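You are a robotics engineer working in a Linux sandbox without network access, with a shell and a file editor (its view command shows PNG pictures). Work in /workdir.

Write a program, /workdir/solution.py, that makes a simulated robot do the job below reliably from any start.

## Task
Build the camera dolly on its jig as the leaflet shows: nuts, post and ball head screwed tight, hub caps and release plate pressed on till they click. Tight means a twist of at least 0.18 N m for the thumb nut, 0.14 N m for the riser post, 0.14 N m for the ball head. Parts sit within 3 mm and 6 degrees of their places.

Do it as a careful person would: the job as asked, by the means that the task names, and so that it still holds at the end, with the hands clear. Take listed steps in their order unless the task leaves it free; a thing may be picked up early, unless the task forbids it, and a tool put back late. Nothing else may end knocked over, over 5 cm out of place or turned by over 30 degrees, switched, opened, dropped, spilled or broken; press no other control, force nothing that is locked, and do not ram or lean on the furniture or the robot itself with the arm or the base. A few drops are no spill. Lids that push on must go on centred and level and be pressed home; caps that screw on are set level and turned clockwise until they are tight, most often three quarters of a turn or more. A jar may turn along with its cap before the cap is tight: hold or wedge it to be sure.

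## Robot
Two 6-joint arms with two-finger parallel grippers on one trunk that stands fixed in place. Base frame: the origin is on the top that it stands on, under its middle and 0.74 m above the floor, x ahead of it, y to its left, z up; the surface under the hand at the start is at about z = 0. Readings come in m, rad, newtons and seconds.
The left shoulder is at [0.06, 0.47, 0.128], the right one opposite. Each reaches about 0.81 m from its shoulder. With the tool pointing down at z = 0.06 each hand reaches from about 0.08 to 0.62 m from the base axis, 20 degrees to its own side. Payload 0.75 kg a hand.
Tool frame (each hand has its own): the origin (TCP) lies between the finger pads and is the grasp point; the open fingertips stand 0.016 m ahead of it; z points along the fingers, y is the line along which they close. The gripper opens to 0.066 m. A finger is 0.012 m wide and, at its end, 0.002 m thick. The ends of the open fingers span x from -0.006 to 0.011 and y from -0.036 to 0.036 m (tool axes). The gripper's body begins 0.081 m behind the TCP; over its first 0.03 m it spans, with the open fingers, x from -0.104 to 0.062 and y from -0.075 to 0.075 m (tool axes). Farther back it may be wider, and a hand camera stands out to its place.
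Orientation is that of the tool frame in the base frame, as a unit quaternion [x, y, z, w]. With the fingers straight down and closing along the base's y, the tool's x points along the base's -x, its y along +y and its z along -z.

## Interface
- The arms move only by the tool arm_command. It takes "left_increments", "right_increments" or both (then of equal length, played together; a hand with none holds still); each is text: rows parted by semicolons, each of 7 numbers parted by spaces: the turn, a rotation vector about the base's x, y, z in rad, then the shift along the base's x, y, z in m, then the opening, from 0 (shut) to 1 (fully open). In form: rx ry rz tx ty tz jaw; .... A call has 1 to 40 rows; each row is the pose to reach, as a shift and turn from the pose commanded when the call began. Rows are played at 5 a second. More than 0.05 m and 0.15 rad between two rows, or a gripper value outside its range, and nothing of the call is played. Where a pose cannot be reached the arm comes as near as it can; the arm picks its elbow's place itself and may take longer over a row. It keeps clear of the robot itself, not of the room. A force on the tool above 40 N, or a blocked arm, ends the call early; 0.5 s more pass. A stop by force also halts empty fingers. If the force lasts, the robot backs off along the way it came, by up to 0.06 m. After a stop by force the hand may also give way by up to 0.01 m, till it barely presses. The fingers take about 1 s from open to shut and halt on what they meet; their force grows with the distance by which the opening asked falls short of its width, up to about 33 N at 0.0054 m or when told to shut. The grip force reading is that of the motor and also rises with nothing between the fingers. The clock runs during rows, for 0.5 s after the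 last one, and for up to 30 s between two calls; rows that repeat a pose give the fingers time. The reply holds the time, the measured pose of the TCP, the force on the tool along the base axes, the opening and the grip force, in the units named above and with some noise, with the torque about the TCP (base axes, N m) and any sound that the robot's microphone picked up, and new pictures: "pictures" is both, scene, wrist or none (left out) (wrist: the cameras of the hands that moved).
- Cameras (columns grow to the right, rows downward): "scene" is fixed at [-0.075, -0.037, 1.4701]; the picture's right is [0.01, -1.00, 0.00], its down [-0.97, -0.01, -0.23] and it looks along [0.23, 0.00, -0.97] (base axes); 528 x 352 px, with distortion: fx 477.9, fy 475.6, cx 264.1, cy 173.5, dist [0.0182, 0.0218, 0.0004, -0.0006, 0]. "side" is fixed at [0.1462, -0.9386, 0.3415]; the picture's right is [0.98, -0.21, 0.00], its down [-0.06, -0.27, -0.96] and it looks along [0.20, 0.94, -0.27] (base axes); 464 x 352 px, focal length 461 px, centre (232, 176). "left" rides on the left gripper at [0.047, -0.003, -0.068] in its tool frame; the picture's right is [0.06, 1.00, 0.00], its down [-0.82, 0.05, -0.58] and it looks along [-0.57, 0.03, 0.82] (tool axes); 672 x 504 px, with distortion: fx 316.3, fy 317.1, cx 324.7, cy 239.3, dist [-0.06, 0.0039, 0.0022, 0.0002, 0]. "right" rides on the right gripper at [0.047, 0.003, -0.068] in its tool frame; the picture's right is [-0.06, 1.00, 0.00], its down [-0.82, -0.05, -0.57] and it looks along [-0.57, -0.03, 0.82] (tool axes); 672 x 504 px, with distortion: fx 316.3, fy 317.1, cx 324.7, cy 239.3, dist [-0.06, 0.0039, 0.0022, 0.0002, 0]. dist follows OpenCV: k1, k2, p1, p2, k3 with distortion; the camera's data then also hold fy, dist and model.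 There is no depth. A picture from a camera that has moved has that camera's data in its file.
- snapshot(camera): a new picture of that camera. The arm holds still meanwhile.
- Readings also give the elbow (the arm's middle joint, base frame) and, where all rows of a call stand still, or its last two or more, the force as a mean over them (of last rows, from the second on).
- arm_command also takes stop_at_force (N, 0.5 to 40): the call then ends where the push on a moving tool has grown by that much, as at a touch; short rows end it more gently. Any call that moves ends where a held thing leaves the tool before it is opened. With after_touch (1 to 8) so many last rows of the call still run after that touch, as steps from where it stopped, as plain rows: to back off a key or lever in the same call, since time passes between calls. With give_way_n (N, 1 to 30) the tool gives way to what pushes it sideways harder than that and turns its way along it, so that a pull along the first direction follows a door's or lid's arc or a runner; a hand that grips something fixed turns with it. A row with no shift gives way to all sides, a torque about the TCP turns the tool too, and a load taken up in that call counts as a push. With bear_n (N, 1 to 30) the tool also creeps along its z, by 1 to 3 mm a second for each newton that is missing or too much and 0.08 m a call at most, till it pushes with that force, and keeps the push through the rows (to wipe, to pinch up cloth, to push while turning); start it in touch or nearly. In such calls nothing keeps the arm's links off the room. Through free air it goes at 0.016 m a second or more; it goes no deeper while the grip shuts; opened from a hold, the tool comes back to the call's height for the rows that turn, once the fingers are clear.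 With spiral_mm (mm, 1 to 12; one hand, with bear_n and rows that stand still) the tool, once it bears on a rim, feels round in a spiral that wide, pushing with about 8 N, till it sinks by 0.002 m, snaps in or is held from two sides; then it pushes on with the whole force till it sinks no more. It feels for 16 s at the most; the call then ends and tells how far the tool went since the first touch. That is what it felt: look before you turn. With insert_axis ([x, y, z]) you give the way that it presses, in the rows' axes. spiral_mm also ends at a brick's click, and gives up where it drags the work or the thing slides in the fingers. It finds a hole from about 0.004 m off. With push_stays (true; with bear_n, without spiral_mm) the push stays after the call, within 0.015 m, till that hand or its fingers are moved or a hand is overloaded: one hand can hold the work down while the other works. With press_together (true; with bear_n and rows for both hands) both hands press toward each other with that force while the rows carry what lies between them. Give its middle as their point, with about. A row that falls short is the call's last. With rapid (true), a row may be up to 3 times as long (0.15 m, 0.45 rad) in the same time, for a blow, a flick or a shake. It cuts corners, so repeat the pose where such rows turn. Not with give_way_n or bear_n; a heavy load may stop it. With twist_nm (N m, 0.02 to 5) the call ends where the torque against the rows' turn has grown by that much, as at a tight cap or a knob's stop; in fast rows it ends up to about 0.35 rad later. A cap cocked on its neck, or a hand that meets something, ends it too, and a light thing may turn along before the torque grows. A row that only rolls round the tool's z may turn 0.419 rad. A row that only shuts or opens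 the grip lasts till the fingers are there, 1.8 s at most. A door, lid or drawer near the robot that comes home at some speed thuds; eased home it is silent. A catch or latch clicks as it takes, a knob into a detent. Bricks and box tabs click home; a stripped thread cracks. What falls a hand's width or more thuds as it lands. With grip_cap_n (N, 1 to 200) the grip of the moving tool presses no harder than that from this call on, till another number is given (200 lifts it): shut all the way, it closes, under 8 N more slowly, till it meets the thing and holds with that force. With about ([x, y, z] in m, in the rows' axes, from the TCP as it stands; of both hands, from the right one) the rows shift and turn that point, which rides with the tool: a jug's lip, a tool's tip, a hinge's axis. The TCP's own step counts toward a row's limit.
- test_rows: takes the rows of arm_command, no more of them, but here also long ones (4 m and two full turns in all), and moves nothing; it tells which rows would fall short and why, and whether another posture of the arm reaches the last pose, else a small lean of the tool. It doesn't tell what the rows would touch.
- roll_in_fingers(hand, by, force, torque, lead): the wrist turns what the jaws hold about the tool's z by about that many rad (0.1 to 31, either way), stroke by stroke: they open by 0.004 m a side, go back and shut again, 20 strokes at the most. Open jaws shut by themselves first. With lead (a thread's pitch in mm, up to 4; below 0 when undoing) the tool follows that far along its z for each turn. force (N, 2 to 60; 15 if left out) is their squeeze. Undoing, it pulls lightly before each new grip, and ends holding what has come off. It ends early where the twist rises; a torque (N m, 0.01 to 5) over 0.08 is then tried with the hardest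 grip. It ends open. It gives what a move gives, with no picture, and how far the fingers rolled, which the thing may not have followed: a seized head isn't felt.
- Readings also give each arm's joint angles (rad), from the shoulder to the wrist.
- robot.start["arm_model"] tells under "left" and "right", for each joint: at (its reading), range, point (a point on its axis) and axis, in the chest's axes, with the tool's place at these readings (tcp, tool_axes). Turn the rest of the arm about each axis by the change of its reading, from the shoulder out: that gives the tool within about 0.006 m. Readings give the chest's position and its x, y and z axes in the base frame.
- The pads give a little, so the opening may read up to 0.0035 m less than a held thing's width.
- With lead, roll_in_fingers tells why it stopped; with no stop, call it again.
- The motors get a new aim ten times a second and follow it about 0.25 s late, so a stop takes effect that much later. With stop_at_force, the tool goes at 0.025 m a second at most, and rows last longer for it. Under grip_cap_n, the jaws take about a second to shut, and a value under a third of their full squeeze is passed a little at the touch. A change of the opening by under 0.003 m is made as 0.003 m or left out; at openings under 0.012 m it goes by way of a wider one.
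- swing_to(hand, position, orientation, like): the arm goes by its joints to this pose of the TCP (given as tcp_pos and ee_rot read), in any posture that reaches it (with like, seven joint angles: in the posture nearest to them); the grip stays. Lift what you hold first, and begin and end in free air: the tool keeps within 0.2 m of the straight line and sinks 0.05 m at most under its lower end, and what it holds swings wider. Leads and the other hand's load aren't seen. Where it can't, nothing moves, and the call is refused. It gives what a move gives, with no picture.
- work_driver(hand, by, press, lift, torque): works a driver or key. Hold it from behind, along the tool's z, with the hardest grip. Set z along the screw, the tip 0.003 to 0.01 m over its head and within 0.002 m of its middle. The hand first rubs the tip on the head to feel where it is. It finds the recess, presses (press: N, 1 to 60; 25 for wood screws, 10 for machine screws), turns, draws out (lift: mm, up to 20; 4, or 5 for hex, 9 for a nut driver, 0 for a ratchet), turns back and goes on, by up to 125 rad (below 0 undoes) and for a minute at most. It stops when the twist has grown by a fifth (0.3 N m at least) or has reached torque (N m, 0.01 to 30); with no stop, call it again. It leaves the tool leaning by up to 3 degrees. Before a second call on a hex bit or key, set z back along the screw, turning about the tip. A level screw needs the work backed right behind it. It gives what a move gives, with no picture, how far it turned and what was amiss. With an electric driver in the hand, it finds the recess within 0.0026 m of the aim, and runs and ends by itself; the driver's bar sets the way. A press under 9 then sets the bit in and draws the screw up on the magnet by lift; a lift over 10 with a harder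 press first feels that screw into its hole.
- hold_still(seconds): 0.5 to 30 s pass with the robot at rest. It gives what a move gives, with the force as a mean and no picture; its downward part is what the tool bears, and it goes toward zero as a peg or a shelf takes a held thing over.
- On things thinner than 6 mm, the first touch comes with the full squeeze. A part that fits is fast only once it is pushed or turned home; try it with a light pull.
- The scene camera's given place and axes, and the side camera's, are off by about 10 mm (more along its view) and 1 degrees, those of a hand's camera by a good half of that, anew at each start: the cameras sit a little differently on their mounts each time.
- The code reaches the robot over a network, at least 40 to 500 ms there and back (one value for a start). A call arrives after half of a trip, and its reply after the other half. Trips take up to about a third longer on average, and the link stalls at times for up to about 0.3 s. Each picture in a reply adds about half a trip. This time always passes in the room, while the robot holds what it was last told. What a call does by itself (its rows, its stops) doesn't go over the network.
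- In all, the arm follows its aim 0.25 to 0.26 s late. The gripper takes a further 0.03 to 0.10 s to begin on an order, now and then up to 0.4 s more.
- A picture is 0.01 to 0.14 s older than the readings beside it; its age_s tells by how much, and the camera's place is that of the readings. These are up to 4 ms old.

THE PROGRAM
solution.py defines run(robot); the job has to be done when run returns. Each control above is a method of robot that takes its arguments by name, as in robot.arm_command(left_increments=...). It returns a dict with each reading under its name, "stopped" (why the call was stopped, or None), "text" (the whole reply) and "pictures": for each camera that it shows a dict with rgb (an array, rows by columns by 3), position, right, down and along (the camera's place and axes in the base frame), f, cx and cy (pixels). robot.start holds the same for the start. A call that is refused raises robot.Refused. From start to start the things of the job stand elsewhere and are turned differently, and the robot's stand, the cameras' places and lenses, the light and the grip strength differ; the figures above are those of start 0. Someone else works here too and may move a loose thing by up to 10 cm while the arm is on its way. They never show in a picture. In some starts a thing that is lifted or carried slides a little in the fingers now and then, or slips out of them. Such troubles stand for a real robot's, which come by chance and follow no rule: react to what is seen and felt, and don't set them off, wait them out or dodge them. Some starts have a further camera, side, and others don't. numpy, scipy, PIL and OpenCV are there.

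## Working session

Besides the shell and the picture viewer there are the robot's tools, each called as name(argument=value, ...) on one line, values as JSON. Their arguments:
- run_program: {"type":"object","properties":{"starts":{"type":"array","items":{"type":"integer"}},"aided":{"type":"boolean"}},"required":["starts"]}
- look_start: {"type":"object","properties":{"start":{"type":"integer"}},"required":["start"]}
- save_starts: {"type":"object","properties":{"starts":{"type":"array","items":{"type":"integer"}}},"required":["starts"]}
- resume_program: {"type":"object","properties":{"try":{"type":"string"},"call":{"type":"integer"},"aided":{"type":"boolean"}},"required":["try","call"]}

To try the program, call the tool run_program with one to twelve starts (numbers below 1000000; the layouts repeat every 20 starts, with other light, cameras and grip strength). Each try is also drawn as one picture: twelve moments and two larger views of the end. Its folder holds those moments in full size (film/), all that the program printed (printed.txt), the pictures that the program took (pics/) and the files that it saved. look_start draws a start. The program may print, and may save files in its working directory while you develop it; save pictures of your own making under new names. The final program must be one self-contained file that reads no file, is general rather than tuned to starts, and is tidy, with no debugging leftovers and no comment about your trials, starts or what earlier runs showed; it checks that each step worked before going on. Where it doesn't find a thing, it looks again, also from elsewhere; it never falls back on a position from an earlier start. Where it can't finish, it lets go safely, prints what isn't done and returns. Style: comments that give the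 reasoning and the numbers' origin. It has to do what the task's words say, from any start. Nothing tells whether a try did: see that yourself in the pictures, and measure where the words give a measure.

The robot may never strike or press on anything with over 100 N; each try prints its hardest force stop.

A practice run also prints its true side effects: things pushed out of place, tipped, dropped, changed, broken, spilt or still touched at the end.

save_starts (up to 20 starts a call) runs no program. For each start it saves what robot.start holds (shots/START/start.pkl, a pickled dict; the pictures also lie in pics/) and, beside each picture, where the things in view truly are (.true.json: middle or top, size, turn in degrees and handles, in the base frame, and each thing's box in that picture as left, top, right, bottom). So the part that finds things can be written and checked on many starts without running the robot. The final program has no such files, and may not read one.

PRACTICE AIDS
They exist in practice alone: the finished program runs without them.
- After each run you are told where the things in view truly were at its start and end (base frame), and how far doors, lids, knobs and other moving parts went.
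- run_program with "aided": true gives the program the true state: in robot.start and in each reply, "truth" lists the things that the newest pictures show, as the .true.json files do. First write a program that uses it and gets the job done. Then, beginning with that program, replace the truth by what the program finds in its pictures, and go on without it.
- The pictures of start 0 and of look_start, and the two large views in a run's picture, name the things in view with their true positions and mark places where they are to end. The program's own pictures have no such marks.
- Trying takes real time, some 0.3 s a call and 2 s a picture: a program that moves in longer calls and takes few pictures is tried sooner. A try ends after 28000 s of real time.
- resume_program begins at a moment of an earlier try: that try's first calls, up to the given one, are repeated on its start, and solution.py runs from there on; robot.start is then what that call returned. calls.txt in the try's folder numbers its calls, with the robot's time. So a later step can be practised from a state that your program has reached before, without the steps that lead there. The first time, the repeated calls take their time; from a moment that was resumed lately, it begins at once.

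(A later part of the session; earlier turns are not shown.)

```bash
cd /workdir; cat src/d_fit.py src/e_arm.py
```

```text
# ---------------------------------------------------------------------------------------------
# Fitting a shape to pictures
# ---------------------------------------------------------------------------------------------

def in_sight(view, points, blockers=()):
    """Which points lie in the picture, clear of the fingers and of the (shape, pose) given."""
    pixels = view.project(points)
    seen = np.all((pixels > 3) & (pixels < np.array(view.rgb.shape[1::-1]) - 4), axis=1)
    for shape, T in [*fingers(view.tool, view.width - 0.4 * MM), *blockers]:
        back = inv(T)
        seen[seen] = ~shape.hides(carry(back, points[seen]), carry(back, view.T[:3, 3]))
    return seen


def edge_pull(view, shape, tint, T, reach, blockers):
    """For each edge point in sight: how many pixels away the likeliest edge in the picture lies,
    that distance's slope by the pose, the edge's strength (0 to 1) and the point's weight."""
    i, outward = shape.contour(carry(inv(T), view.T[:3, 3]))
    P = carry(T, shape.points[i])
    seen = in_sight(view, P, blockers)
    if seen.sum() < 4:
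        return np.zeros(0), np.zeros((0, 6)), np.zeros(0), np.zeros(0)
    i, outward, P = i[seen], outward[seen] @ T[:3, :3].T, P[seen]
    at = view.project(P)
    slope = (view.project(P[:, None] + 1e-4 * np.eye(3)) - at[:, None]) * 1e4
    along = np.einsum('ij,ijk->ik', shape.stretch[i] @ T[:3, :3].T, slope)
    length = np.linalg.norm(along, axis=1)
    n = along[:, ::-1] * [-1, 1] / (length[:, None] + 1e-9)
    slope = np.einsum('ijk,ik->ij', slope, n)
    flip = np.where((slope * outward).sum(1) < 0, -1, 1)[:, None]
    n, slope = n * flip, slope * flip
    s = np.arange(-2 * reach - 4, 2 * reach + 5) / 2
    xy = (at[:, None] + n[:, None] * s[:, None]).astype(np.float32)
    line = cv2.remap(view.smooth, xy[..., 0], xy[..., 1], cv2.INTER_LINEAR,
                     borderMode=cv2.BORDER_REPLICATE).astype(np.float32) + 12
    change = line[:, 2:] - line[:, :-2]
    change = 2 * change - change.mean(2, keepdims=True)     # hue counts double: shadows lack it
    g = np.linalg.norm(change, axis=2) / line.mean((1, 2))[:, None]
    before, g, after = g[:, 2:-4], g[:, 3:-3], g[:, 4:-2]
    strength = g ** 2 / (g ** 2 + 0.12 ** 2) * ((g >= before) & (g > after))
    own = tint(line - 12)
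    inner, outer = own[:, :-8], own[:, 8:]
    strength *= 0.2 + 0.8 * np.where(outward.any(1)[:, None], inner, np.maximum(inner, outer))
    best = np.arange(len(i)), (strength * np.exp(-(s[4:-4] / (0.7 * reach)) ** 2)).argmax(1)
    crest = (after - before)[best] / (np.abs(2 * g - before - after)[best] + 1e-6)
    return (s[4:-4][best[1]] + 0.25 * np.clip(crest, -1, 1),
            np.c_[slope, np.cross(P - T[:3, 3], slope)], strength[best], np.minimum(length / 4, 1))


def fit(shape, tint, T, views, cov, reaches=(8, 6, 4, 3, 2, 2), blockers=()):
    """The pose near T (its covariance is cov) at which the shape's edges lie on those in the
    pictures, the share of them that do, and how much edge was in sight."""
    start, prior = T, np.linalg.inv(cov)
    for reach in reaches:
        pulls = [edge_pull(view, shape, tint, T, reach, blockers) for view in views]
        r, J, strength, weight = (np.concatenate(x) for x in zip(*pulls))
        w = weight * strength / (1 + (r / (0.4 * reach)) ** 2) / (0.4 * reach) ** 2
        T = nudged(T, np.linalg.solve(J.T @ (J * w[:, None]) + prior,
                                      J.T @ (w * r) + prior @ gap(start, T)))
    return T, weight @ (strength * np.exp(-r ** 2 / 2)) / (weight.sum() + 1e-6), weight.sum()


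def spread(across, height, tilt, yaw):
    """A pose's covariance, from its standard deviations in mm and degrees."""
    return np.diag(np.r_[np.array([across, across, height]) * MM,
                         np.array([tilt, tilt, yaw]) * DEG] ** 2)


# Tints tell from 0 to 1 how like a part's colour each pixel is. They go by the logarithms of
# red over green and blue over green, which light and shade change little: the mat has about
# (-0.2, -0.3), metal and black things (0.07, -0.15), the bench (0.7, -0.4 to -1.5).

def hues(rgb):
    r, g, b = np.moveaxis(np.asarray(rgb, np.float32) + 4, -1, 0)
    return np.log(r / g), np.log(b / g), g


def above(x, limit, width):
    return np.clip(0.5 + (x - limit) / width, 0, 1)


def silver(rgb):
    a, b, level = hues(rgb)
    return (above(a, -0.05, 0.08) * above(-a, -0.27, 0.1) * above(b, -0.42, 0.1)
            * above(level, 42, 20))


def black(rgb):
    """Glossy black takes on the mat's green, but stays far darker than the mat in shade."""
    a, b, level = hues(rgb)
    return (np.maximum(above(a, -0.07, 0.1), above(-level, -42, 14)) * above(-a, -0.33, 0.15)
            * above(-level, -100, 30))


def red(rgb):
    a, b, level = hues(rgb)
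    return above(a + 1.5 * b, 0.15, 0.2) * above(a, 0.35, 0.1) * above(a + np.log(level), 4, 0.3)


def orange(rgb):
    a, b, level = hues(rgb)
    return above(a, 0.35, 0.15) * above(-b, 0.5, 0.15) * above(level, 35, 15)


def blue(rgb):
    """The plate is blue. The tan of its pads, like that of glare on the bench, tells nothing."""
    a, b, level = hues(rgb)
    tan = above(a, -0.06, 0.06) * above(-a, -0.45, 0.08) * above(level, 60, 20)
    return np.maximum(above(b - a, -0.03, 0.1) * above(b, -0.07, 0.1), 0.5 * tan)


def silhouette(view, things, size=None, corner=0, scale=1):
    """A mask of what those (shape, pose) cover in the picture, or in a scaled patch of it."""
    mask = np.zeros(size or view.rgb.shape[:2], np.uint8)
    for shape, T in things:
        pixels = np.int32((view.project(carry(T, shape.corners)) - corner) * scale * 16)
        for solid in np.split(pixels, np.cumsum([len(s) for s in shape.solids[:-1]], dtype=int)):
            cv2.fillConvexPoly(mask, cv2.convexHull(solid), 1, shift=4)
    return mask


def grown(mask, by):
    return cv2.dilate(mask, np.ones((2 * by + 1, 2 * by + 1), np.uint8))


def agreement(view, evidence, shape, T):
    """How much of a shape's silhouette speaks for it, less the like colour just outside it; and
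    how much of the silhouette tells either way. Both are in pixels."""
    inside = silhouette(view, [(shape, T)])
    x, y, w, h = cv2.boundingRect(inside)
    patch = np.s_[max(y - 8, 0):y + h + 8, max(x - 8, 0):x + w + 8]
    inside, evidence = inside[patch], evidence[patch]
    rim = grown(inside, 2 + max(w, h) // 30) - grown(inside, 1)
    pro, told = np.maximum(evidence, 0), np.abs(evidence)
    return (pro * inside).sum() - (pro * rim).sum(), (told * inside).sum()


# ---------------------------------------------------------------------------------------------
# An arm: kinematics, self-calibration and motion
# ---------------------------------------------------------------------------------------------

class Trouble(Exception):
    """A step didn't work out."""


OPEN = 66 * MM
PAD = np.array([0, 0, 12]) * MM
# The camera's nominal place on the tool, as given for the left hand; the right is its mirror.
CAMERA_AXES = np.array([[0.0595, -0.8167, -0.574], [0.9982, 0.0487, 0.0345], [0, -0.575, 0.818]])
CAMERA_AT = np.array([47, -3, -68.4]) * MM
# Each motor stops short of its aim by its friction, and sags under its load (rad per N m).
# Measured on moves through free air; the shoulder's friction grows with its load.
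FRICTION = np.array([2.8, 7, 8.5, 2, 4.5, 6]) * 1e-3
FRICTION_PER_LOAD = np.array([0, 1.7, 0, 0, 0, 0]) * 1e-3
SAG = np.array([0, 3.7, 2.2, 18, 18, 0]) * 1e-3
COMPLIANCE = np.array([6.3, 4.1, 3.1, 18, 18, 77]) * 1e-3     # how far a motor lags for each N m
# What calibration finds, with its spread beforehand: six joint offsets, six joints' give under
# load, the camera's shift and turn on the tool, and the base's shift and turn on the mat.
CALIBRATION_SPREAD = np.r_[[0.012] * 3, [0.04] * 3, 1e-4, 1e-3, 2e-3, 6e-3, 6e-3, 3e-3,
                           [5 * MM] * 3, [0.4 * DEG] * 3, 0.06, 0.06, 1 * MM, 2e-3, 2e-3, 0.05]
MODEL_ERROR = np.r_[[0.35 * MM] * 3, [0.08 * DEG] * 3]      # what the calibrated model leaves


class Arm:
    """Joint angles q are those that the motors read; tool(q) is where the tool truly is."""

    def __init__(self, robot, name):
        self.robot, self.name = robot, name
        self.side = 1 if name == 'left' else -1
        model, joints = robot.start['arm_model'][name], [0, 1, 3, 4, 5, 6]
        points = np.array(model['point'])
        self.shoulder = points[1] + robot.start['chest position']
        self.upper, self.fore = norm(points[3] - points[1]), norm(points[5] - points[3])
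        self.hand = norm(model['tcp'] - points[5])
        reach = points[3] - points[1]
        self.crook = np.arctan2(norm(reach[:2]), reach[2]) - model['at'][1]
        self.sense = np.array([-self.side, 1, 1, -self.side, 1, -self.side])
        self.limits = np.array(model['range'])[joints]
        mirror = np.diag([1, self.side, 1])
        u, _, vt = np.linalg.svd(mirror @ CAMERA_AXES @ np.diag([self.side, 1, 1]))
        self.nominal_camera = pose(u @ vt, mirror @ CAMERA_AT)
        self.gain = colour_gain(robot.start['pictures'][name]['rgb'])
        # Until the mat has been seen, take it to lie under the hands' starting height.
        self.first_guess = np.zeros(24)
        self.first_guess[18] = -robot.start[name + '_tcp_pos'][0]
        self.set_calibration(self.first_guess.copy())
        self.cov = np.diag(CALIBRATION_SPREAD ** 2)
        self.sightings = []
        self.jaw, self.clicked = OPEN, False
        self.held = self.grasp = self.grip = None   # a part, how it was taken, its pose in the tool
        self.take(robot.start)
        self.aim = self.q.copy()

    # -- kinematics ---------------------------------------------------------------------------

    def chain(self, q):
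        """The tool's pose in the base frame, and each joint's point and axis."""
        a = q * self.sense
        R0 = rot(EZ * a[0])
        elbow = self.shoulder + R0 @ rot(EY * (a[1] + self.crook))[:, 2] * self.upper
        R2 = R0 @ rot(EY * (a[1] + a[2]))
        wrist = elbow + R2[:, 2] * self.fore
        R3 = R2 @ rot(EZ * a[3])
        R5 = R3 @ rot(EY * a[4]) @ rot(EZ * a[5])
        points = np.array([self.shoulder, self.shoulder, elbow, wrist, wrist, wrist])
        hinges = np.array([EZ, R0[:, 1], R0[:, 1], R2[:, 2], R3[:, 1], R5[:, 2]])
        return pose(R5, wrist + R5[:, 2] * self.hand), points, hinges * self.sense[:, None]

    def unchain(self, T):
        """The joint angles (elbow up, wrist bent down) of a pose in the base frame, or None."""
        W = T[:3, 3] - T[:3, 2] * self.hand - self.shoulder
        c = (W @ W - self.upper ** 2 - self.fore ** 2) / (2 * self.upper * self.fore)
        if abs(c) > 1:
            return None
        bend = np.arccos(c)
        lean = (np.arctan2(norm(W[:2]), W[2])
                - np.arctan2(self.fore * np.sin(bend), self.upper + self.fore * c))
        swing = np.arctan2(W[1], W[0])
        M = (rot(EZ * swing) @ rot(EY * (lean + bend))).T @ T[:3, :3]
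        return self.sense * [swing, lean - self.crook, bend + self.crook,
                             np.arctan2(M[1, 2], M[0, 2]), np.arccos(np.clip(M[2, 2], -1, 1)),
                             np.arctan2(M[2, 1], -M[2, 0])]

    def load(self, q):
        """The joints' torques from the arm's own weight, taken as three lumps of 7 to 8 N."""
        T, points, hinges = self.chain(q)
        lumps = np.array([points[1:3].mean(0), points[2:4].mean(0), carry(T, [-0.01, 0, -0.11])])
        weights = np.array([7.8, 6.9, 7.8]) * (np.arange(6)[:, None] < [2, 4, 6])
        lever = weights @ lumps - weights.sum(1)[:, None] * points
        return hinges[:, 1] * lever[:, 0] - hinges[:, 0] * lever[:, 1]

    def set_calibration(self, x):
        self.calibration = x
        self.offsets, self.give = x[:6], x[6:12]
        self.camera = nudged(self.nominal_camera, x[12:18])
        self.base = self.foot = nudged(np.eye(4), x[18:])

    def tool(self, q=None):
        q = self.q if q is None else q
        return self.base @ self.chain(q + self.offsets + self.give * self.load(q))[0]

    def solve(self, T, margin=0.04):
        """The readings at which the tool truly has that pose, or None if out of range."""
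        q = self.unchain(inv(self.base) @ T)
        if q is None:
            return None
        q = q - self.offsets
        q = q - self.give * self.load(q)
        ok = np.all((q > self.limits[:, 0] + margin) & (q < self.limits[:, 1] - margin))
        # A straight elbow or wrist would leave the motors' way in doubt.
        return q if ok and q[2] > self.crook + 0.1 and q[4] > 0.25 else None

    def roll(self, q):
        """The wrist's angle about the tool's z: clockwise, seen from behind the fingers."""
        return q[5] * self.sense[5]

    def overreach(self, T):
        """The level shift that the wrist would need for the elbow to keep a bend of 0.5 rad.
        Straighter than that, half a millimetre in the aim moves the hand by several in height."""
        W = T[:3, 3] - T[:3, 2] * self.hand - carry(self.base, self.shoulder)
        span = np.sqrt(max(((self.upper + self.fore) * np.cos(0.25)) ** 2 - W[2] ** 2, 0))
        return unit(W * [1, 1, 0]) * min(span - norm(W[:2]), 0)

    def drawn_in(self, T):
        return shifted(T, self.overreach(T))

    def leaned(self, T, most=12 * DEG, pivot=PAD):
        """T leaned about a point of the tool as far as the arm's reach calls for, or may be."""
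        pivot = carry(T, pivot)
        lever = T[:3, 3] - T[:3, 2] * self.hand - pivot
        turn = np.cross(lever, self.overreach(T)) / (lever @ lever)
        R = rot(unit(turn) * min(norm(turn), most))
        return pose(R, pivot - R @ pivot) @ T

    def body(self, q, width):
        """The shapes and poses of fingers, hand and forearm."""
        T, points, _ = self.chain(q + self.offsets + self.give * self.load(q))
        forearm = pose(turn_onto(EZ, points[3] - points[2]), points[2])
        return [*fingers(self.base @ T, width), (HAND, self.base @ T),
                (FOREARM, self.base @ forearm)]

    # -- calibration --------------------------------------------------------------------------

    def camera_model(self, q):
        """The camera's pose at these readings and its slope by the calibration values."""
        load = self.load(q)
        T, points, hinges = self.chain(q + self.offsets + self.give * load)
        T, points, hinges = self.foot @ T, carry(self.foot, points), hinges @ self.foot[:3, :3].T
        C = T @ self.camera
        J = np.zeros((6, 24))
        J[:, :6] = np.r_[np.cross(hinges, C[:3, 3] - points).T, hinges.T]
        J[:, 6:12] = J[:, :6] * load
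        J[:3, 12:15] = J[3:, 15:18] = T[:3, :3]
        J[:, 18:] = np.eye(6)
        J[:3, 21:] = -skew(C[:3, 3] - self.foot[:3, 3])
        return C, J

    def calibrate(self):
        for _ in range(3 if len(self.sightings) < 8 else 1):
            H = np.diag(CALIBRATION_SPREAD ** -2)
            b = H @ (self.first_guess - self.calibration)
            for q, seen, weight in self.sightings:
                C, J = self.camera_model(q)
                H, b = H + J.T @ weight @ J, b + J.T @ weight @ gap(seen, C)
            self.cov = np.linalg.inv(H)
            self.set_calibration(self.calibration + self.cov @ b)

    def locate(self, view, free):
        """Finds where in the mat's frame a view was taken. One taken with the arm free of
        contact also adds to the calibration. If the view shows that the mat has been pushed
        along the bench, this returns how the bench has moved in the mat's frame."""
        expected, J = self.camera_model(view.q)
        cov = J @ self.cov @ J.T + np.diag((MODEL_ERROR * (1.5 if free else 6)) ** 2)
        lines, slid = view.grid_points(), None
        info = view.place(lines, expected, cov)
        if info is None and free and len(self.sightings) > 5:
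            slip = np.eye(6)[:, [0, 1, 5]]
            slip[:3, 2] = np.cross(EZ, expected[:3, 3])
            slip = slip * [4 * MM, 5 * MM, 1 * DEG]
            if view.place(lines, expected, cov + slip @ slip.T) is not None:
                R = rot(EZ * gap(view.T, expected)[5])
                slid = pose(R, (view.T[:3, 3] - R @ expected[:3, 3]) * [1, 1, 0])
        elif info is not None and free:
            if np.linalg.eigvalsh(info * np.outer(MODEL_ERROR, MODEL_ERROR))[0] > 0.1:
                weight = np.linalg.inv(np.linalg.inv(info) + np.diag(MODEL_ERROR ** 2))
                self.sightings.append((view.q, view.T, weight))
                self.calibrate()
        trace('   view', self.name, lines and len(lines[0]), view.on_grid, gap(view.T, expected) * 1e3, 'SLID' * (slid is not None))
        view.tool = view.T @ inv(self.camera)
        # What the calibration leaves unexplained holds for the moves near this view too.
        self.base = shifted(self.base, gap(view.tool, self.tool(view.q))[:3])
        return slid

    def move_base(self, by):
        self.sightings = [(q, by @ seen, weight) for q, seen, weight in self.sightings]
        for x in (self.first_guess, self.calibration):
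            x[18:] = gap(by @ nudged(np.eye(4), x[18:]), np.eye(4))
        self.set_calibration(self.calibration)

    # -- readings and motion ------------------------------------------------------------------

    def take(self, reply):
        """Notes a reply's readings. The angles come in steps of 1.5 mrad and the TCP to 0.1 mm,
        so the TCP sharpens them."""
        get = lambda what: reply[f'{self.name}_{what}']
        q = np.delete(get('joint angles'), 2)
        T, points, hinges = self.chain(q)
        J = np.cross(hinges, T[:3, 3] - points).T
        self.q = q + J.T @ np.linalg.solve(J @ J.T + 0.015 * np.eye(3), get('tcp_pos') - T[:3, 3])
        self.width, self.force = get('gripper_width'), np.array(get('contact_force'))
        self.reply, self.fresh = reply, (reply.get('pictures') or {}).get(self.name)
        self.twist = -T[:3, 2] @ get('moment')      # what the wrist spends on turning clockwise
        self.clicked |= any(line.startswith('heard') and ('snap' in line or 'click' in line)
                            for line in reply.get('text', '').splitlines())
        if self.held:
            self.held.T = self.tool() @ self.grip

    def call(self, control, **arguments):
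        try:
            self.take(getattr(self.robot, control)(**arguments))
        except self.robot.Refused as refusal:
            raise Trouble(f'the {self.name} arm refused a move: {refusal}') from None

    def view(self):
        """The picture that came with the last reply, or else a new one."""
        if self.fresh is None:
            self.play([self.aim], picture=True)
        view, self.fresh = View(self.fresh, self.gain), None
        view.arm, view.q, view.width = self, self.q, self.width
        return view

    def aim_for(self, q, heading):
        """The motors' aim that brings them to q while they turn the ways given (-1 to 1)."""
        load = self.load(q)
        friction = FRICTION + FRICTION_PER_LOAD * np.abs(load)
        return q - SAG * load + heading * friction

    def aim_to_push(self, force):
        """The motors' aim at which the pads, if held up where they are, push with that force.
        The arm is far stiffer some ways than others, so this isn't simply ahead of them."""
        T, points, hinges = self.chain(self.q)
        torques = np.cross(hinges, carry(T, PAD) - points) @ (force @ self.base[:3, :3])
        return self.aim_for(self.q, 0) + COMPLIANCE * torques

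    def rows(self, aims):
        """The argument of arm_command that leads the motors through these aims."""
        steps = [gap(self.chain(aim)[0], self.chain(self.aim)[0]) for aim in aims]
        return {self.name + '_increments': ';'.join(
            ' '.join('%.6f' % v for v in (*step[3:], *step[:3], self.jaw / OPEN))
            for step in steps)}

    def arrive(self, aim):
        """Notes the end of a call that led to that aim. Returns why it stopped short, if so."""
        self.aim = aim
        note(self)
        stop = self.reply['stopped'] or ('out of reach' in self.reply['text'] and 'no reach')
        if stop:
            trace('   stop', stop)
            self.resync()
        return stop

    def play(self, aims, picture=False, **options):
        """Sends the motors through these aims, a row each. Returns why they stopped, if so."""
        for first in range(0, len(aims), 40):
            batch = aims[first:first + 40]
            self.call('arm_command', **self.rows(batch), **options,
                      pictures='wrist' if picture and first + 40 >= len(aims) else 'none')
            stop = self.arrive(batch[-1])
            if stop:
                return stop
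        return None

    def expect(self, stop):
        if stop:
            raise Trouble(f'the {self.name} arm was stopped: {stop}')

    def swing(self, aim):
        """Sets the motors' aim outright, which rows (being increments) cannot."""
        T = self.chain(aim)[0]
        self.call('swing_to', hand=self.name, position=T[:3, 3].tolist(),
                  orientation=Rotation.from_matrix(T[:3, :3]).as_quat().tolist(),
                  like=np.insert(aim, 2, 0).tolist())
        self.aim = aim

    def resync(self):
        self.swing(self.aim_for(self.q, 0))

    def aims_along(self, path):
        """Aims for a path of readings, with each motor led by its friction. A motor makes up
        about half of its lag in a row, so it turns back later than the path does."""
        aims, heading, at = [], np.zeros(6), self.q
        for q in path:
            step = (q - at) / 2
            heading, at = np.clip(heading + step / 0.4e-3, -1, 1), at + step
            aims.append(self.aim_for(q, heading))
        return aims

    def follow(self, path, picture=False, **options):
        """A picture is older than its readings, so the arm first comes to rest for it."""
        aims, rows, last = self.aims_along(path), [], self.aim
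        for aim in aims:
            step = gap(self.chain(aim)[0], self.chain(last)[0])
            n = int(max(norm(step[:3]) / 0.046, norm(step[3:]) / 0.14)) + 1
            rows += [last + (aim - last) * k / n for k in range(1, n + 1)]
            last = aim
        return self.play(rows + [last] * 2 * picture, picture, **options)

    def slide(self, *legs, **options):
        """Goes straight from pose to pose. A leg is a pose and the most that a row may shift."""
        path, start = [], self.tool()
        for end, step in legs:
            way = gap(end, start)
            n = int(max(norm(way[:3]) / step, norm(way[3:]) / (6 * step))) + 1
            path += [self.solve(nudged(start, way * k / n)) for k in range(1, n + 1)]
            start = end
        if any(q is None for q in path) or np.abs(np.diff([self.q, *path], axis=0)).max() > 0.6:
            raise Trouble('a straight move is out of reach')
        self.expect(self.follow(path, **options))

    def set_jaw(self, width, **options):
        """Works the fingers. The aim is put where the arm is, lest it creep on meanwhile."""
        self.jaw = min(width, OPEN)
        self.expect(self.play([self.aim_for(self.q, 0)] * 4, **options))

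    def roll_to(self, angle, rate, **options):
        """Rolls the wrist by at most rate a row. The rows do nothing else: only then may they be
        quick, and only then does a stop on torque watch the roll."""
        by = angle - self.roll(self.aim)
        n = int(abs(by) / rate - 1e-6) + 1
        return self.play([self.aim + np.eye(6)[5] * self.sense[5] * by * k / n
                          for k in range(1, n + 1)], **options)

    def joint_path(self, start, end):
        n = int(np.max(np.abs(end - start) / [0.07, 0.07, 0.09, 0.13, 0.13, 0.13])) + 1
        return [start + (end - start) * k / n for k in range(1, n + 1)]

    def settle(self, T, across, along):
        """Each move ends a little off, at random. This corrects the pads' place if it is off by
        more than given across the fingers or along them. It spares the elbow, which sticks."""
        share = np.array([1, 1, 0.3, 1, 1, 0])
        for _ in range(4):
            miss = carry(T, PAD) - carry(self.tool(), PAD)
            trace('   settle', -miss * 1e3)
            if norm(miss @ T[:3, :2]) < across and abs(miss @ T[:3, 2]) < along:
                return
            tool, points, hinges = self.chain(self.q)
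            J = np.cross(hinges, carry(tool, PAD) - points).T * share
            step = share * (J.T @ np.linalg.solve(J @ J.T + 1e-3 * np.eye(3), miss))
            self.expect(self.follow([self.q + step] * 2))
```

```bash
cd /workdir; cat src/f_kind.py; cat src/g_scene.py
```

```text
# ---------------------------------------------------------------------------------------------
# The kinds of part: how they can lie and how they can be held
# ---------------------------------------------------------------------------------------------

STEEPEST = 58 * DEG     # tilted further, the hand meets the bench before the fingers meet a part


class Grasp:
    """The tool's pose T on a part: the pads' point pad (mm, tool frame) comes to at (mm, part
    frame), the fingers close along y and are pitched about it (degrees) from straight behind.
    Some grasps can mount the part. With some it is set down tipped, to fall flat by itself."""

    def __init__(self, at, y, pitch, width, pad=(3, 0, 11), cost=0.0, mounts=False, behind=EZ,
                 tip=None):
        R = axes(rot(y * pitch * DEG) @ -behind, y)
        self.T = pose(R, (at - R @ pad) * MM)
        self.width, self.cost, self.mounts, self.tip = width * MM, cost, mounts, tip


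class Kind:
    """turns map the shape onto itself, and twins nearly do. rests are the directions in the
    part that point up where it can be set down; others are those in which it may be found.
    A screwed part has a torque to reach and a thread's lead. gloss is the share of a polished
    part that, upright, may mirror the ground rather than show its own tint."""

    def __init__(self, name, shape, tint, turns, grasps, rests, others=(), twins=(), torque=0,
                 lead=0, gloss=0):
        self.name, self.shape, self.tint, self.gloss = name, shape, tint, gloss
        self.torque, self.lead = torque, lead * MM
        self.round, self.reversible = len(turns) > 4, turns[-1][2, 2] < 0
        self.turns, self.twins = (np.array([pose(R, shape.middle - R @ shape.middle) for R in Rs])
                                  for Rs in (turns, twins))
        self.grasps = [g for g in grasps if all(
            clearance(shape, np.eye(4), *finger, MM) > 0
            for finger in fingers(g.T, g.width + 3 * MM))]
        self.rests = [unit(up) for up in rests]
        self.ups = self.rests + [unit(up) for up in others]

    def lying(self, up, count):
        """Orientations with that direction up, all round the compass."""
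        R = turn_onto(up, EZ) if up[2] > -0.999 else rot(EY * np.pi)
        same = sum(norm(turn[:3, :3] @ up - up) < 1e-3 for turn in self.turns)
        return [rot(EZ * 2 * np.pi * k / count) @ R for k in range(max(count // same, 1))]

    def levelled(self, T):
        """A round part's pose, spun so that its y axis is level."""
        if not self.round or abs(T[2, 2]) > 0.999:
            return T
        return pose(axes(T[:3, 2], np.cross(EZ, T[:3, 2])), T[:3, 3])


def leaning(degrees, towards=EX):
    return EZ * np.cos(degrees * DEG) + towards * np.sin(degrees * DEG)


SPINS = [rot(EZ * k * 15 * DEG) for k in range(24)]
HALF_TURNS = [rot(axis * np.pi) for axis in (0 * EZ, EZ, EY, EX)]
PITCHES = range(-180, 180, 15)
ON_AXIS = (0, 0, 10)    # what is to be screwed is held on the axis that the wrist rolls about

# An axle that lies on its side is rolled past its tipping point (36 degrees) and let go.
AXLES = Kind('axle', AXLE, silver, HALF_TURNS,
             [Grasp((x, 0, 10.5), EY, pitch, 22, cost=abs(x) / 40, mounts=not x and abs(pitch) < 20)
              for x in (0, 14, -14, 27, -27) for pitch in (0, 15, -15, 35, -35)]
             + [Grasp((x, 5, 8), EZ, 0, 16, cost=abs(x) / 40, behind=EY,
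                      tip=pose(rot(EX * 44 * DEG))) for x in (0, 20, -20)]
             + [Grasp((x, 0, 8), EY, 0, 8, pad=(3, 0, 13), cost=2) for x in (46, -46)],
             [EZ], [EY])
NUTS = Kind('thumb nut', NUT, red, SPINS,
            [Grasp((0, 0, 10.5), EY, 0, 28, ON_AXIS, mounts=True)]
            + [Grasp((0, 0, 9.5 if abs(pitch) <= 90 else 6.3), EY, pitch, 28, (3, 0, 12))
               for pitch in PITCHES],
            [EZ, EX, -EX], [leaning(a) for a in (25, 50, 130, 155, 180)], HALF_TURNS[2:3],
            torque=0.18, lead=1)
# Wheels and caps go on with the hand leaning outward and its camera over the pin.
WHEELS = Kind('wheel', WHEEL, orange, SPINS + [R @ HALF_TURNS[2] for R in SPINS],
              [Grasp((0, 0, 11), EY, pitch, 52, (3, 0, 8), mounts=-80 < pitch < -40)
               for pitch in range(-90, 90, 15)], [EZ, EX, -EX])
CAPS = Kind('hub cap', CAP, black, SPINS,
            [Grasp((0, 0, 8), EY, pitch, 16.3, (3.5, 0, 13.8), mounts=-80 < pitch < -40)
             for pitch in PITCHES], [EZ, EX, -EX], [-EZ], HALF_TURNS[2:3])
POSTS = Kind('riser post', POST, silver, SPINS,
             [Grasp((0, 0, 25), EY, 0, 24.8, ON_AXIS, mounts=True)]
             + [Grasp((0, 0, 21), EY, pitch, 24.8, (3, 0, 10)) for pitch in PITCHES],
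             [EZ, EX, -EX], [], HALF_TURNS[2:3], torque=0.14, lead=1.6, gloss=0.6)
# The ball head lies on its base's rim and its clamp's edge, 78 degrees from upright.
HEADS = Kind('ball head', HEAD, black, HALF_TURNS[:2],
             [Grasp((0, 0, 50), y, 0, width, ON_AXIS, mounts=True)
              for y, width in ((EY, 43.4), (EX, 46.7))]
             + [Grasp((0, 0, 50), y, pitch, width, (3, 0, 9), cost=1.5)
                for y, width in ((EY, 43.4), (EX, 46.7)) for pitch in PITCHES]
             + [Grasp((0, 0, 20), R[:, 0], pitch * s, 34.2, (3, 0, 10))
                for R in SPINS[:12] for pitch in (42, 50, 65, 80, 130) for s in (1, -1)],
             [EZ] + [leaning(78, way) for way in (EX, EY, -EX, -EY)],
             [-EZ, leaning(68, unit(EX + EY)), leaning(68, unit(EX - EY))], SPINS[1:12],
             torque=0.14, lead=1.6)
# The plate goes on held by its ends, where the clamp's stops are lower than its rails.
PLATES = Kind('release plate', PLATE, blue, HALF_TURNS[:2],
              [Grasp((0, 0, 7), EX, 0, 40, (3, 0, 12.6), mounts=True)]
              + [Grasp((0, 0, 7), y, pitch, width, (3, 0, 14))
                 for y, width in ((EY, 34), (EX, 40)) for pitch in PITCHES],
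              [EZ, EX, EY, -EX, -EY], [leaning(a, way) for a in (22, 162) for way in (EX, EY)],
              [rot(EZ * 90 * DEG), *HALF_TURNS[2:]])
DECKS = Kind('deck', DECK, lambda rgb: np.maximum(black(rgb), silver(rgb)), HALF_TURNS[:1], [], [])
COUNTS = {AXLES: 2, NUTS: 2, WHEELS: 4, CAPS: 4, POSTS: 1, HEADS: 1, PLATES: 1}


class Part:
    """seat is the seat that it is on, if any; it is mounted once it is known to be fast there."""

    def __init__(self, kind, T):
        self.kind, self.shape, self.T = kind, kind.shape, T
        self.seat, self.mounted = None, False

    @property
    def middle(self):
        return carry(self.T, self.shape.middle)


# ---------------------------------------------------------------------------------------------
# The scene: what is where, and the ways through it
# ---------------------------------------------------------------------------------------------

# Hand poses (x, y, z in mm and yaw in degrees; mirrored for the right hand) from which the
# cameras, looking straight down, show every spot of the mat and round it at least twice.
SURVEY = [(-10, 100, 190, 180), (70, 90, 220, 180), (80, 330, 200, -90), (10, 370, 220, -120),
          (-50, 300, 190, 0), (-20, 290, 200, 120)]
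WORK_AREA = np.array([0.30, 0.56])
Match = collections.namedtuple('Match', 'T score weight')
FOUND = 0.42        # the score of a fit: good ones have 0.6 to 0.85, those to nothing under 0.3
AMPLE = 25 * MM     # room kept on the way: fast moves cut their corners by a centimetre or more


class Scene:
    def __init__(self, robot):
        self.arms = [Arm(robot, 'left'), Arm(robot, 'right')]
        self.parts, self.deck, self.leaflet = [], Part(DECKS, np.eye(4)), pose(p=[0.17, 0, 0])
        self.decoys = []        # things that looked like parts and are none
        self.taken = []         # spots of the mat that turned out not to be free
        self.failures = collections.Counter()       # by (arm, grasp)
        self.last_seen = {}     # by kind: where a part that went missing was last

    def other(self, arm):
        return self.arms[arm is self.arms[0]]

    def loose(self, kind):
        return [part for part in self.parts if part.kind is kind and not part.mounted]

    def move(self, part, T):
        """Notes a new pose of a part, and so of all that sits on it."""
        for rider in self.parts:
            if rider.seat and rider.seat.bearer is part:
                self.move(rider, T @ inv(part.T) @ rider.T)
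        part.T = T

    # -- room to move -------------------------------------------------------------------------

    def fixtures(self):
        return [(shape, np.eye(4)) for shape in (JIG, *CRADLES)] + [(DECK, self.deck.T)]

    def obstacles(self, arm, but=None, other_arm=True):
        other = self.other(arm)
        return [*self.fixtures(), (LEAFLET, self.leaflet), (STAND, arm.base),
                *(other.body(other.q, other.width) if other_arm else []),
                *[(part.shape, part.T) for part in self.parts if part is not but]]

    def room(self, movers, things, enough, skim=0.0):
        """The movers' least gap to the things and (with skim added) to the ground, as far as it
        is under enough. The bulk of hand and arm is known less well, and is given 6 mm more."""
        centres = np.array([carry(T, shape.middle) for shape, T in things])
        radii = np.array([shape.radius for shape, _ in things])
        for shape, T in movers:
            more = 6 * MM if shape in (HAND, FOREARM) else 0
            P = carry(T, shape.probes)
            height = (P[:, 2] - ground(P, 2 * MM)).min() - more
            enough = min(enough, height + skim * (height > -MM / 2))
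            apart = np.linalg.norm(centres - carry(T, shape.middle), axis=1) - radii - shape.radius
            for k in np.flatnonzero(apart < enough + more):
                if enough > 0:
                    enough = clearance(shape, T, *things[k], enough + more) - more
        return enough

    def travel(self, arm, T, **options):
        """Takes the tool to T by the lowest way that has ample room."""
        goal, start = arm.solve(T), arm.tool()
        if goal is None:
            raise Trouble('a pose is out of reach')
        things, width = self.obstacles(arm, arm.held), max(arm.width, arm.jaw)

        def room_at(q):
            load = [(arm.held.shape, arm.tool(q) @ arm.grip)] if arm.held else []
            return self.room(arm.body(q, width) + load, things, AMPLE)

        ends, ways = [(start[:3, 3], room_at(arm.q)), (T[:3, 3], room_at(goal))], []
        # Any but a short way passes over whatever may have been moved into it: wheels are tallest.
        short = norm(gap(T, start)[:2]) < 0.04
        for height in [0] * short + [0.1, 0.125, 0.15, 0.18, 0.21, 0.25, 0.29]:
            stops = [arm.solve(arm.drawn_in(shifted(end, EZ * (height - end[2, 3]))), 0)
                     for end in (start, T) if end[2, 3] < height - 0.01]
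            stops = [arm.q] + [q for q in stops if q is not None] + [goal]
            path = [q for a, b in zip(stops, stops[1:]) for q in arm.joint_path(a, b)]
            # Near its ends, the way can't have much more room than they have.
            lack = max(min(AMPLE, *[room + norm(arm.tool(q)[:3, 3] - p) / 3 for p, room in ends])
                       - room_at(q) for q in path)
            ways.append((lack, height, path))
            if lack < 3 * MM:
                break
        lack, _, path = min(ways)
        if lack > 18 * MM:
            raise Trouble('there is no clear way')
        arm.expect(arm.follow(path, **options))

    def park(self, arm):
        """Puts an idle arm out of the other's way."""
        T = arm.tool()
        if T[1, 3] * arm.side < 0.27 or T[2, 3] < 0.12:
            R = turn_onto(T[:3, 2], -EZ) @ T[:3, :3]
            R = R if arm.solve(pose(R, [0, 0.33 * arm.side, 0.17])) is not None else DOWN
            self.travel(arm, pose(R, [0, 0.33 * arm.side, 0.17]))

    # -- looking ------------------------------------------------------------------------------

    def picture(self, arm, free=True):
        view, other = arm.view(), self.other(arm)
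        slid = arm.locate(view, free)
        if slid is not None:
            self.leaflet = slid @ self.leaflet
            for each in self.arms:
                each.move_base(slid)
        view.robot = [*other.body(other.q, other.width), (STAND, arm.base)]
        return view

    def evidence(self, view, tint, but=None):
        """For each pixel, from -1 to 1, whether it shows something unknown of that tint."""
        like = [*fingers(view.tool, view.width), (LEAFLET, self.leaflet)]
        unlike = []
        (like if tint is black else unlike).extend([*view.robot, (DECK, self.deck.T)])
        (like if tint is orange else unlike).extend(self.fixtures()[:-1])
        for part in self.parts:
            if part is not but:
                (like if part.kind.tint is tint else unlike).append((part.shape, part.T))
        e = 2 * tint(view.smooth) - 1
        e = np.where(silhouette(view, unlike), np.maximum(e, 0), e)
        return np.where(grown(silhouette(view, like), 2), 0, e).astype(np.float32)

    def blockers(self, point, but=None):
        things = [*self.fixtures(), *[(p.shape, p.T) for p in self.parts if p is not but]]
        return [(shape, T) for shape, T in things if shape not in CRADLES
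                and norm(carry(T, shape.middle) - point) < shape.radius + 0.05]

    def match(self, kind, T, seen, cov, blockers, reaches=(8, 6, 4, 3, 2, 2)):
        """Fits a part to views and their evidence. Of two fits to one thing, the one that
        accounts for more edge weighs more."""
        T, edges, length = fit(kind.shape, kind.tint, T, [v for v, _ in seen], cov, reaches,
                               blockers)
        pro, told = np.sum([agreement(*pair, kind.shape, T) for pair in seen], axis=0)
        filled = max(pro, 0) / (told - kind.gloss * abs(T[2, 2]) * (told - pro) + 20)
        return Match(T, np.sqrt(edges * length / (length + 5) * filled),
                     (edges - 0.3) * length * filled)

    def guesses(self, kind, view, evidence, pixel, floor=None):
        """The likeliest ways in which a part could lie at a pixel, by its silhouette: at the
        height given, or else on mat and bench."""
        shape = kind.shape

        def lying_at(pixel, R):
            T = pose(R, EZ * 0.02 - R @ shape.middle)
            for _ in range(2):
                height = carry(T, shape.middle)[2]
                T = pose(R, view.on_level([pixel], height)[0] - R @ shape.middle)
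                T = (rested(shape, T) if floor is None else
                     shifted(T, EZ * (floor - carry(T, shape.corners)[:, 2].min())))
            return T

        distance = norm(view.on_level([pixel], 0.02)[0] - view.T[:3, 3])
        scale = 20 / (shape.radius * view.f / distance)     # the part spans about 40 pixels
        patch = cv2.warpAffine(cv2.GaussianBlur(evidence, (0, 0), 0.4 / scale),
                               np.c_[np.eye(2) * scale, 44 - pixel * scale], (89, 89))
        found = []
        for up in kind.ups:
            tried = []
            for R in kind.lying(up, 32 if kind is AXLES else 16):
                inside = silhouette(view, [(shape, lying_at(pixel, R))], (61, 61),
                                    pixel - 30 / scale, scale)
                stencil = np.float32(1.5 * inside - 0.5 * grown(inside, 3))
                _, score, _, (x, y) = cv2.minMaxLoc(cv2.matchTemplate(patch, stencil, cv2.TM_CCORR))
                told = np.abs(stencil) * (0.3 + 0.7 * np.abs(patch[y:y + 61, x:x + 61]))
                tried.append((score / (told.sum() + 1), R, np.array([x, y]) - 14))
            found += enumerate(sorted(tried, key=lambda f: -f[0])[:3])
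        # The best of each way up is let off more, as a face may be of a colour that tells nothing.
        top = max(score for _, (score, _, _) in found)
        return [lying_at(pixel + shift / scale, R) for rank, (score, R, shift) in found
                if score > max(0.35, top - (0.15 if rank else 0.4))]

    def seated(self, kind, found, seen, blockers):
        """A fit made exact by the ground, if the part stands on it: flat, where that fits."""
        shape, T = kind.shape, found.T
        down = rested(shape, T)
        if abs(down[2, 3] - T[2, 3]) < 4 * MM:
            found = self.match(kind, down, seen, spread(3, 0.5, 3, 4), blockers)
        up, middle = T[2, :3], carry(T, shape.middle)
        face = unit(np.round(up) if not kind.round else
                    up * ([0, 0, 1] if abs(up[2]) > 0.7 else [1, 1, 0]))
        R = turn_onto(T[:3, :3] @ face, EZ) @ T[:3, :3]
        flat = pose(R, middle - R @ shape.middle)
        rise = ground(middle) - carry(flat, shape.corners)[:, 2].min()
        if angle(up, face) < 18 * DEG and abs(rise) < 6 * MM:
            flat = self.match(kind, shifted(flat, EZ * rise), seen, spread(3, 0.1, 0.2, 4),
                              blockers)
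            if flat.weight > 0.85 * found.weight:
                return flat
        return found

    def best_views(self, seen, p):
        return sorted((pair for pair in seen if in_sight(pair[0], p[None])[0]),
                      key=lambda pair: norm(pair[0].T[:3, 3] - p))[:3]

    def spot_in_cradles(self, views):
        """Notes the wheels and caps that lie in their cradles, the caps' mouths to the deck."""
        for kind, cradles in ((WHEELS, CRADLES[:4]), (CAPS, CRADLES[4:])):
            seen = [(view, self.evidence(view, kind.tint)) for view in views]
            for cradle in cradles:
                R = axes(EY * np.sign(cradle.middle[1]), EX)
                T = rested(kind.shape, pose(R, cradle.middle - R @ kind.shape.middle))
                pairs = self.best_views(seen, T[:3, 3])
                if pairs:
                    found = self.match(kind, T, pairs, spread(1.5, 0.2, 1, 3), [], (4, 3, 2, 2))
                    if found.score > 0.5:
                        self.parts.append(Part(kind, found.T))

    def spot(self, kind, views):
        """Looks for the parts of a kind that aren't known, and notes those that it finds."""
        wanted = COUNTS[kind] - sum(part.kind is kind for part in self.parts)
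        seen = [(view, self.evidence(view, kind.tint)) for view in views] if wanted else []
        size = np.sort(kind.shape.high - kind.shape.low)
        blobs, found, tried = [], [], []
        for view, evidence in seen:
            mask = cv2.morphologyEx(np.uint8(evidence > 0), cv2.MORPH_OPEN, np.ones((3, 3)))
            mask = cv2.morphologyEx(mask, cv2.MORPH_CLOSE, np.ones((5, 5)))
            _, _, stats, centres = cv2.connectedComponentsWithStats(mask)
            for area, pixel in zip(stats[1:, 4], centres[1:]):
                p = view.on_level([pixel], 0.02)[0]
                distance = norm(p - view.T[:3, 3])
                share = area / (view.f / distance) ** 2 / (0.65 * size[1] * size[2])
                if np.all(np.abs(p[:2]) < WORK_AREA) and distance < 0.42 and 0.2 < share < 4:
                    blobs.append((distance + 0.2 * abs(np.log(share)), p, view, evidence, pixel))
        for _, p, view, evidence, pixel in sorted(blobs, key=lambda blob: blob[0]):
            near = lambda q: norm((p - q)[:2]) < 0.8 * kind.shape.radius
            if sum(map(near, tried)) > 2 or any(near(part.middle) and score > 0.7
                                                for score, part in found):
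                continue
            tried.append(p)
            guesses = self.guesses(kind, view, evidence, pixel)
            if 0 < np.max(np.abs(p[:2]) - MAT_HALF) < kind.shape.radius:    # just off the mat
                guesses += self.guesses(kind, view, evidence, pixel, 0)
            if np.all(np.abs(view.on_level([pixel], 0.055)[0, :2]) < [0.1, 0.05]):
                guesses += self.guesses(kind, view, evidence, pixel, DECK_Z)
            pairs, blockers = self.best_views(seen, p) or [(view, evidence)], self.blockers(p)
            fits = [self.match(kind, T, pairs, spread(5, 4, 10, 10), blockers) for T in guesses]
            best = max(fits, key=lambda f: f.weight, default=None)
            if best and best.score > 0.4:
                best = self.untwinned(kind, best, pairs, spread(3, 1.5, 6, 6), blockers, True)
                best = self.seated(kind, best, pairs, blockers)
            if best and best.score > 0.5 and all(   # it can't lie inside something else
                    clearance(kind.shape, best.T, *thing, 0) > -5 * MM for thing in blockers):
                part = Part(kind, best.T)
                # Other things lie about on the bench, so far from the mat a fit counts less.
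                beyond = np.max(np.abs(part.middle[:2]) - MAT_HALF) > 0.06
                decoy = any(k is kind and norm(q - part.middle) < 0.012 for k, q in self.decoys)
                found.append((best.score - 0.12 * beyond - 0.3 * decoy, part))
        for score, part in sorted(found, key=lambda f: -f[0]):
            if all(norm(part.middle - known.middle) > 0.8 * kind.shape.radius
                   for known in self.loose(kind)):
                trace('spot', kind.name, '%.2f' % score, part.middle * 1e3, part.T[2, :3], wanted)
                if wanted and score > 0.47:
                    self.parts.append(part)
                    wanted -= 1
                elif not wanted:
                    self.decoys.append((kind, part.middle))
        return found

    def untwinned(self, kind, best, seen, cov, blockers, lying):
        """Of a fit and those of its twins, the one that accounts for clearly most."""
        twins = [self.match(kind, best.T @ twin, seen, cov, blockers)
                 for twin in kind.twins if lying or twin[2, 2] > 0]
        other = max(twins, key=lambda f: f.weight, default=best)
        trace('   twin %.1f %.1f' % (best.weight, other.weight))
        return other if other.weight > 1.1 * abs(best.weight) else best

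    def sight(self, part, T, views, cov, wider=None, lying=False):
        """Fits a known part from the pose T on and, if that goes badly, from further afield as
        well. One that lies about may be any way up, and stands on the ground."""
        kind, blockers = part.kind, self.blockers(part.middle, part)
        seen = [(view, self.evidence(view, kind.tint, part)) for view in views]
        best = self.match(kind, T, seen, cov, blockers)
        first = best.score
        if best.score < 0.62 and wider is not None:
            steps = np.random.default_rng(0).multivariate_normal(np.zeros(6), wider, 24)
            other = max((self.match(kind, nudged(T, step), seen, cov + wider, blockers,
                                    (16, 12, 8, 6, 4, 3, 2, 2)) for step in steps),
                        key=lambda f: f.score)
            best = other if other.score > best.score + 0.05 else best
        best = self.untwinned(kind, best, seen, cov, blockers, lying)
        best = self.seated(kind, best, seen, blockers) if lying else best
        trace('  track', kind.name, '%.2f %.2f' % (first, best.score), gap(best.T, T) * 1e3, 'tilt %.1f' % (angle(best.T[:3, 2], EZ) / DEG))
        picture_of(views[-1], part.shape, best.T, kind.name + ' %.2f' % best.score)
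        return best

    def track_lying(self, part, view):
        """Follows a part that lies about into a new view. Returns if it was found."""
        found = self.sight(part, part.T, [view], spread(3, 1, 1, 6), spread(7, 1, 0, 12), True)
        part.T = found.T if found.score > FOUND else part.T
        return found.score > FOUND

    def track_deck(self, views):
        """The deck has some play in its jig, and a knock can leave it riding on the jig's wall.
        So if much of it is in sight, a poor fit is started anew from all round, more freely."""
        blockers = [(part.shape, part.T) for part in self.parts] + [(JIG, np.eye(4))]

        def fitted(T, cov):
            return fit(DECK, DECKS.tint, T, views, cov, (8, 6, 4, 3, 2, 2), blockers)

        level = pose(turn_onto(self.deck.T[:3, 2], EZ) @ self.deck.T[:3, :3],
                     self.deck.T[:3, 3] * [1, 1, 0])
        T, edges, length = fitted(level, spread(1, 0.05, 0.05, 0.7))
        if edges < 0.4 and length > 150:
            other = max((fitted(pose(rot(EZ * yaw * DEG), EY * y * MM), spread(2, 1, 2, 1.5))
                         for y, yaw in itertools.product((-4, -2, 0, 2, 4), (-2, 0, 2))),
                        key=lambda f: f[1])
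            trace('  deck first %.2f other %.2f' % (edges, other[1]))
            T, edges, length = other if other[1] > max(edges + 0.15, 0.45) else (T, edges, length)
        trace('  deck %.2f %.0f' % (edges, length), gap(T, np.eye(4)) * 1e3)
        picture_of(views[0], DECK, T, 'deck %.2f' % edges)
        if edges > 0.25 and length > 100:
            self.move(self.deck, T)

    def find_leaflet(self, views):
        """Fits the card's foot, then its ends, to where paper begins in the pictures."""
        papers = [silver(view.smooth) for view in views]

        def step(T, inner, outer):
            total = 0
            for view, paper in zip(views, papers):
                pixels = view.project(carry(T, np.array([inner, outer])))
                ok = np.all((pixels > 0) & (pixels < np.array(paper.shape[::-1]) - 1), (0, 2))
                x, y = pixels[:, ok].astype(int).T
                total += (paper[y, x] @ [1, -1]).sum()
            return total

        up, foot = leaning(29), np.outer(np.linspace(-0.15, 0.15, 40), EY)
        T = max((pose(rot(EZ * yaw * DEG), EX * x) for yaw in range(-9, 10)
                 for x in np.arange(0.14, 0.26, 0.003)),
                key=lambda T: step(T, foot + up * 0.004, foot - EX * 0.003))
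        side = np.outer(np.linspace(0.005, 0.12, 30), up)
        inner, outer = (np.r_[side + EY * y, side - EY * y] for y in (0.206, 0.214))
        self.leaflet = max((T @ pose(p=EY * y) for y in np.arange(-0.15, 0.15, 0.003)),
                           key=lambda T: step(T, inner, outer))

    def tour(self, arms):
        """Pictures of the whole work area, which also calibrate the arms."""
        views = []
        for arm in arms:
            self.park(self.other(arm))
            for x, y, z, yaw in SURVEY:
                R = rot(EZ * yaw * arm.side * DEG) @ rot(EY * 30 * DEG) @ DOWN
                self.travel(arm, arm.drawn_in(pose(R, np.array([x, y * arm.side, z]) * MM)),
                            picture=True)
                views.append(self.picture(arm))
        for view in views:
            if not view.on_grid:
                view.arm.locate(view, True)
        return views

    def look_at(self, arm, point, distance, unlike=()):
        """A view of a point, past the fingers, from another side than the views given."""
        things, choices = self.obstacles(arm), []
        ray = np.array([0, -np.sin(14 * DEG), np.cos(14 * DEG)])
        for spin, tilt in itertools.product(SPINS[::2], (-15, 0, 20)):
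            C = pose(spin @ rot(EY * tilt * DEG) @ DOWN) @ arm.camera
            sight = C[:3, :3] @ ray
            T = pose(C[:3, :3], point - sight * distance) @ inv(arm.camera)
            q = arm.solve(T, 0.15)
            if q is not None:
                parallax = min([angle(sight, point - v.T[:3, 3]) for v in unlike], default=1)
                choices.append((np.abs(q - arm.q).max() + 12 * max(0.7 - parallax, 0), T, q))
        for _, T, q in sorted(choices, key=lambda c: c[0]):
            if self.room(arm.body(q, arm.jaw), things, 0.02) >= 0.015:
                self.travel(arm, T, picture=True)
                return self.picture(arm)
        return None

    def look_round(self, point, distance):
        """Two views of a point, by the nearer arm."""
        arm = min(self.arms, key=lambda a: norm(carry(a.base, a.shoulder) - point))
        self.park(self.other(arm))
        arm.jaw, views = OPEN, []
        for _ in range(2):
            view = self.look_at(arm, point, distance, views)
            views += [view] if view else []
        return views

    def survey(self):
        for arm in self.arms:
            self.picture(arm)
            arm.resync()
        views = self.tour(self.arms)
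        self.find_leaflet(views)
        self.track_deck(views)
        self.spot_in_cradles(views)
        for kind in (WHEELS, NUTS, PLATES, AXLES, CAPS, HEADS, POSTS):
            self.spot(kind, views)

    def search(self, kind, near):
        """Finds a part that isn't known: round where it was last, or else anywhere."""
        known = len(self.loose(kind))
        for look in ([lambda: self.look_round(near * [1, 1, 0], 0.27)] * (near is not None)
                     + [lambda: self.tour(self.arms)]):
            views = look()
            self.track_deck(views)
            self.spot(kind, views)
            if len(self.loose(kind)) > known:
                return
        raise Trouble(f'no {kind.name} is to be seen')
```

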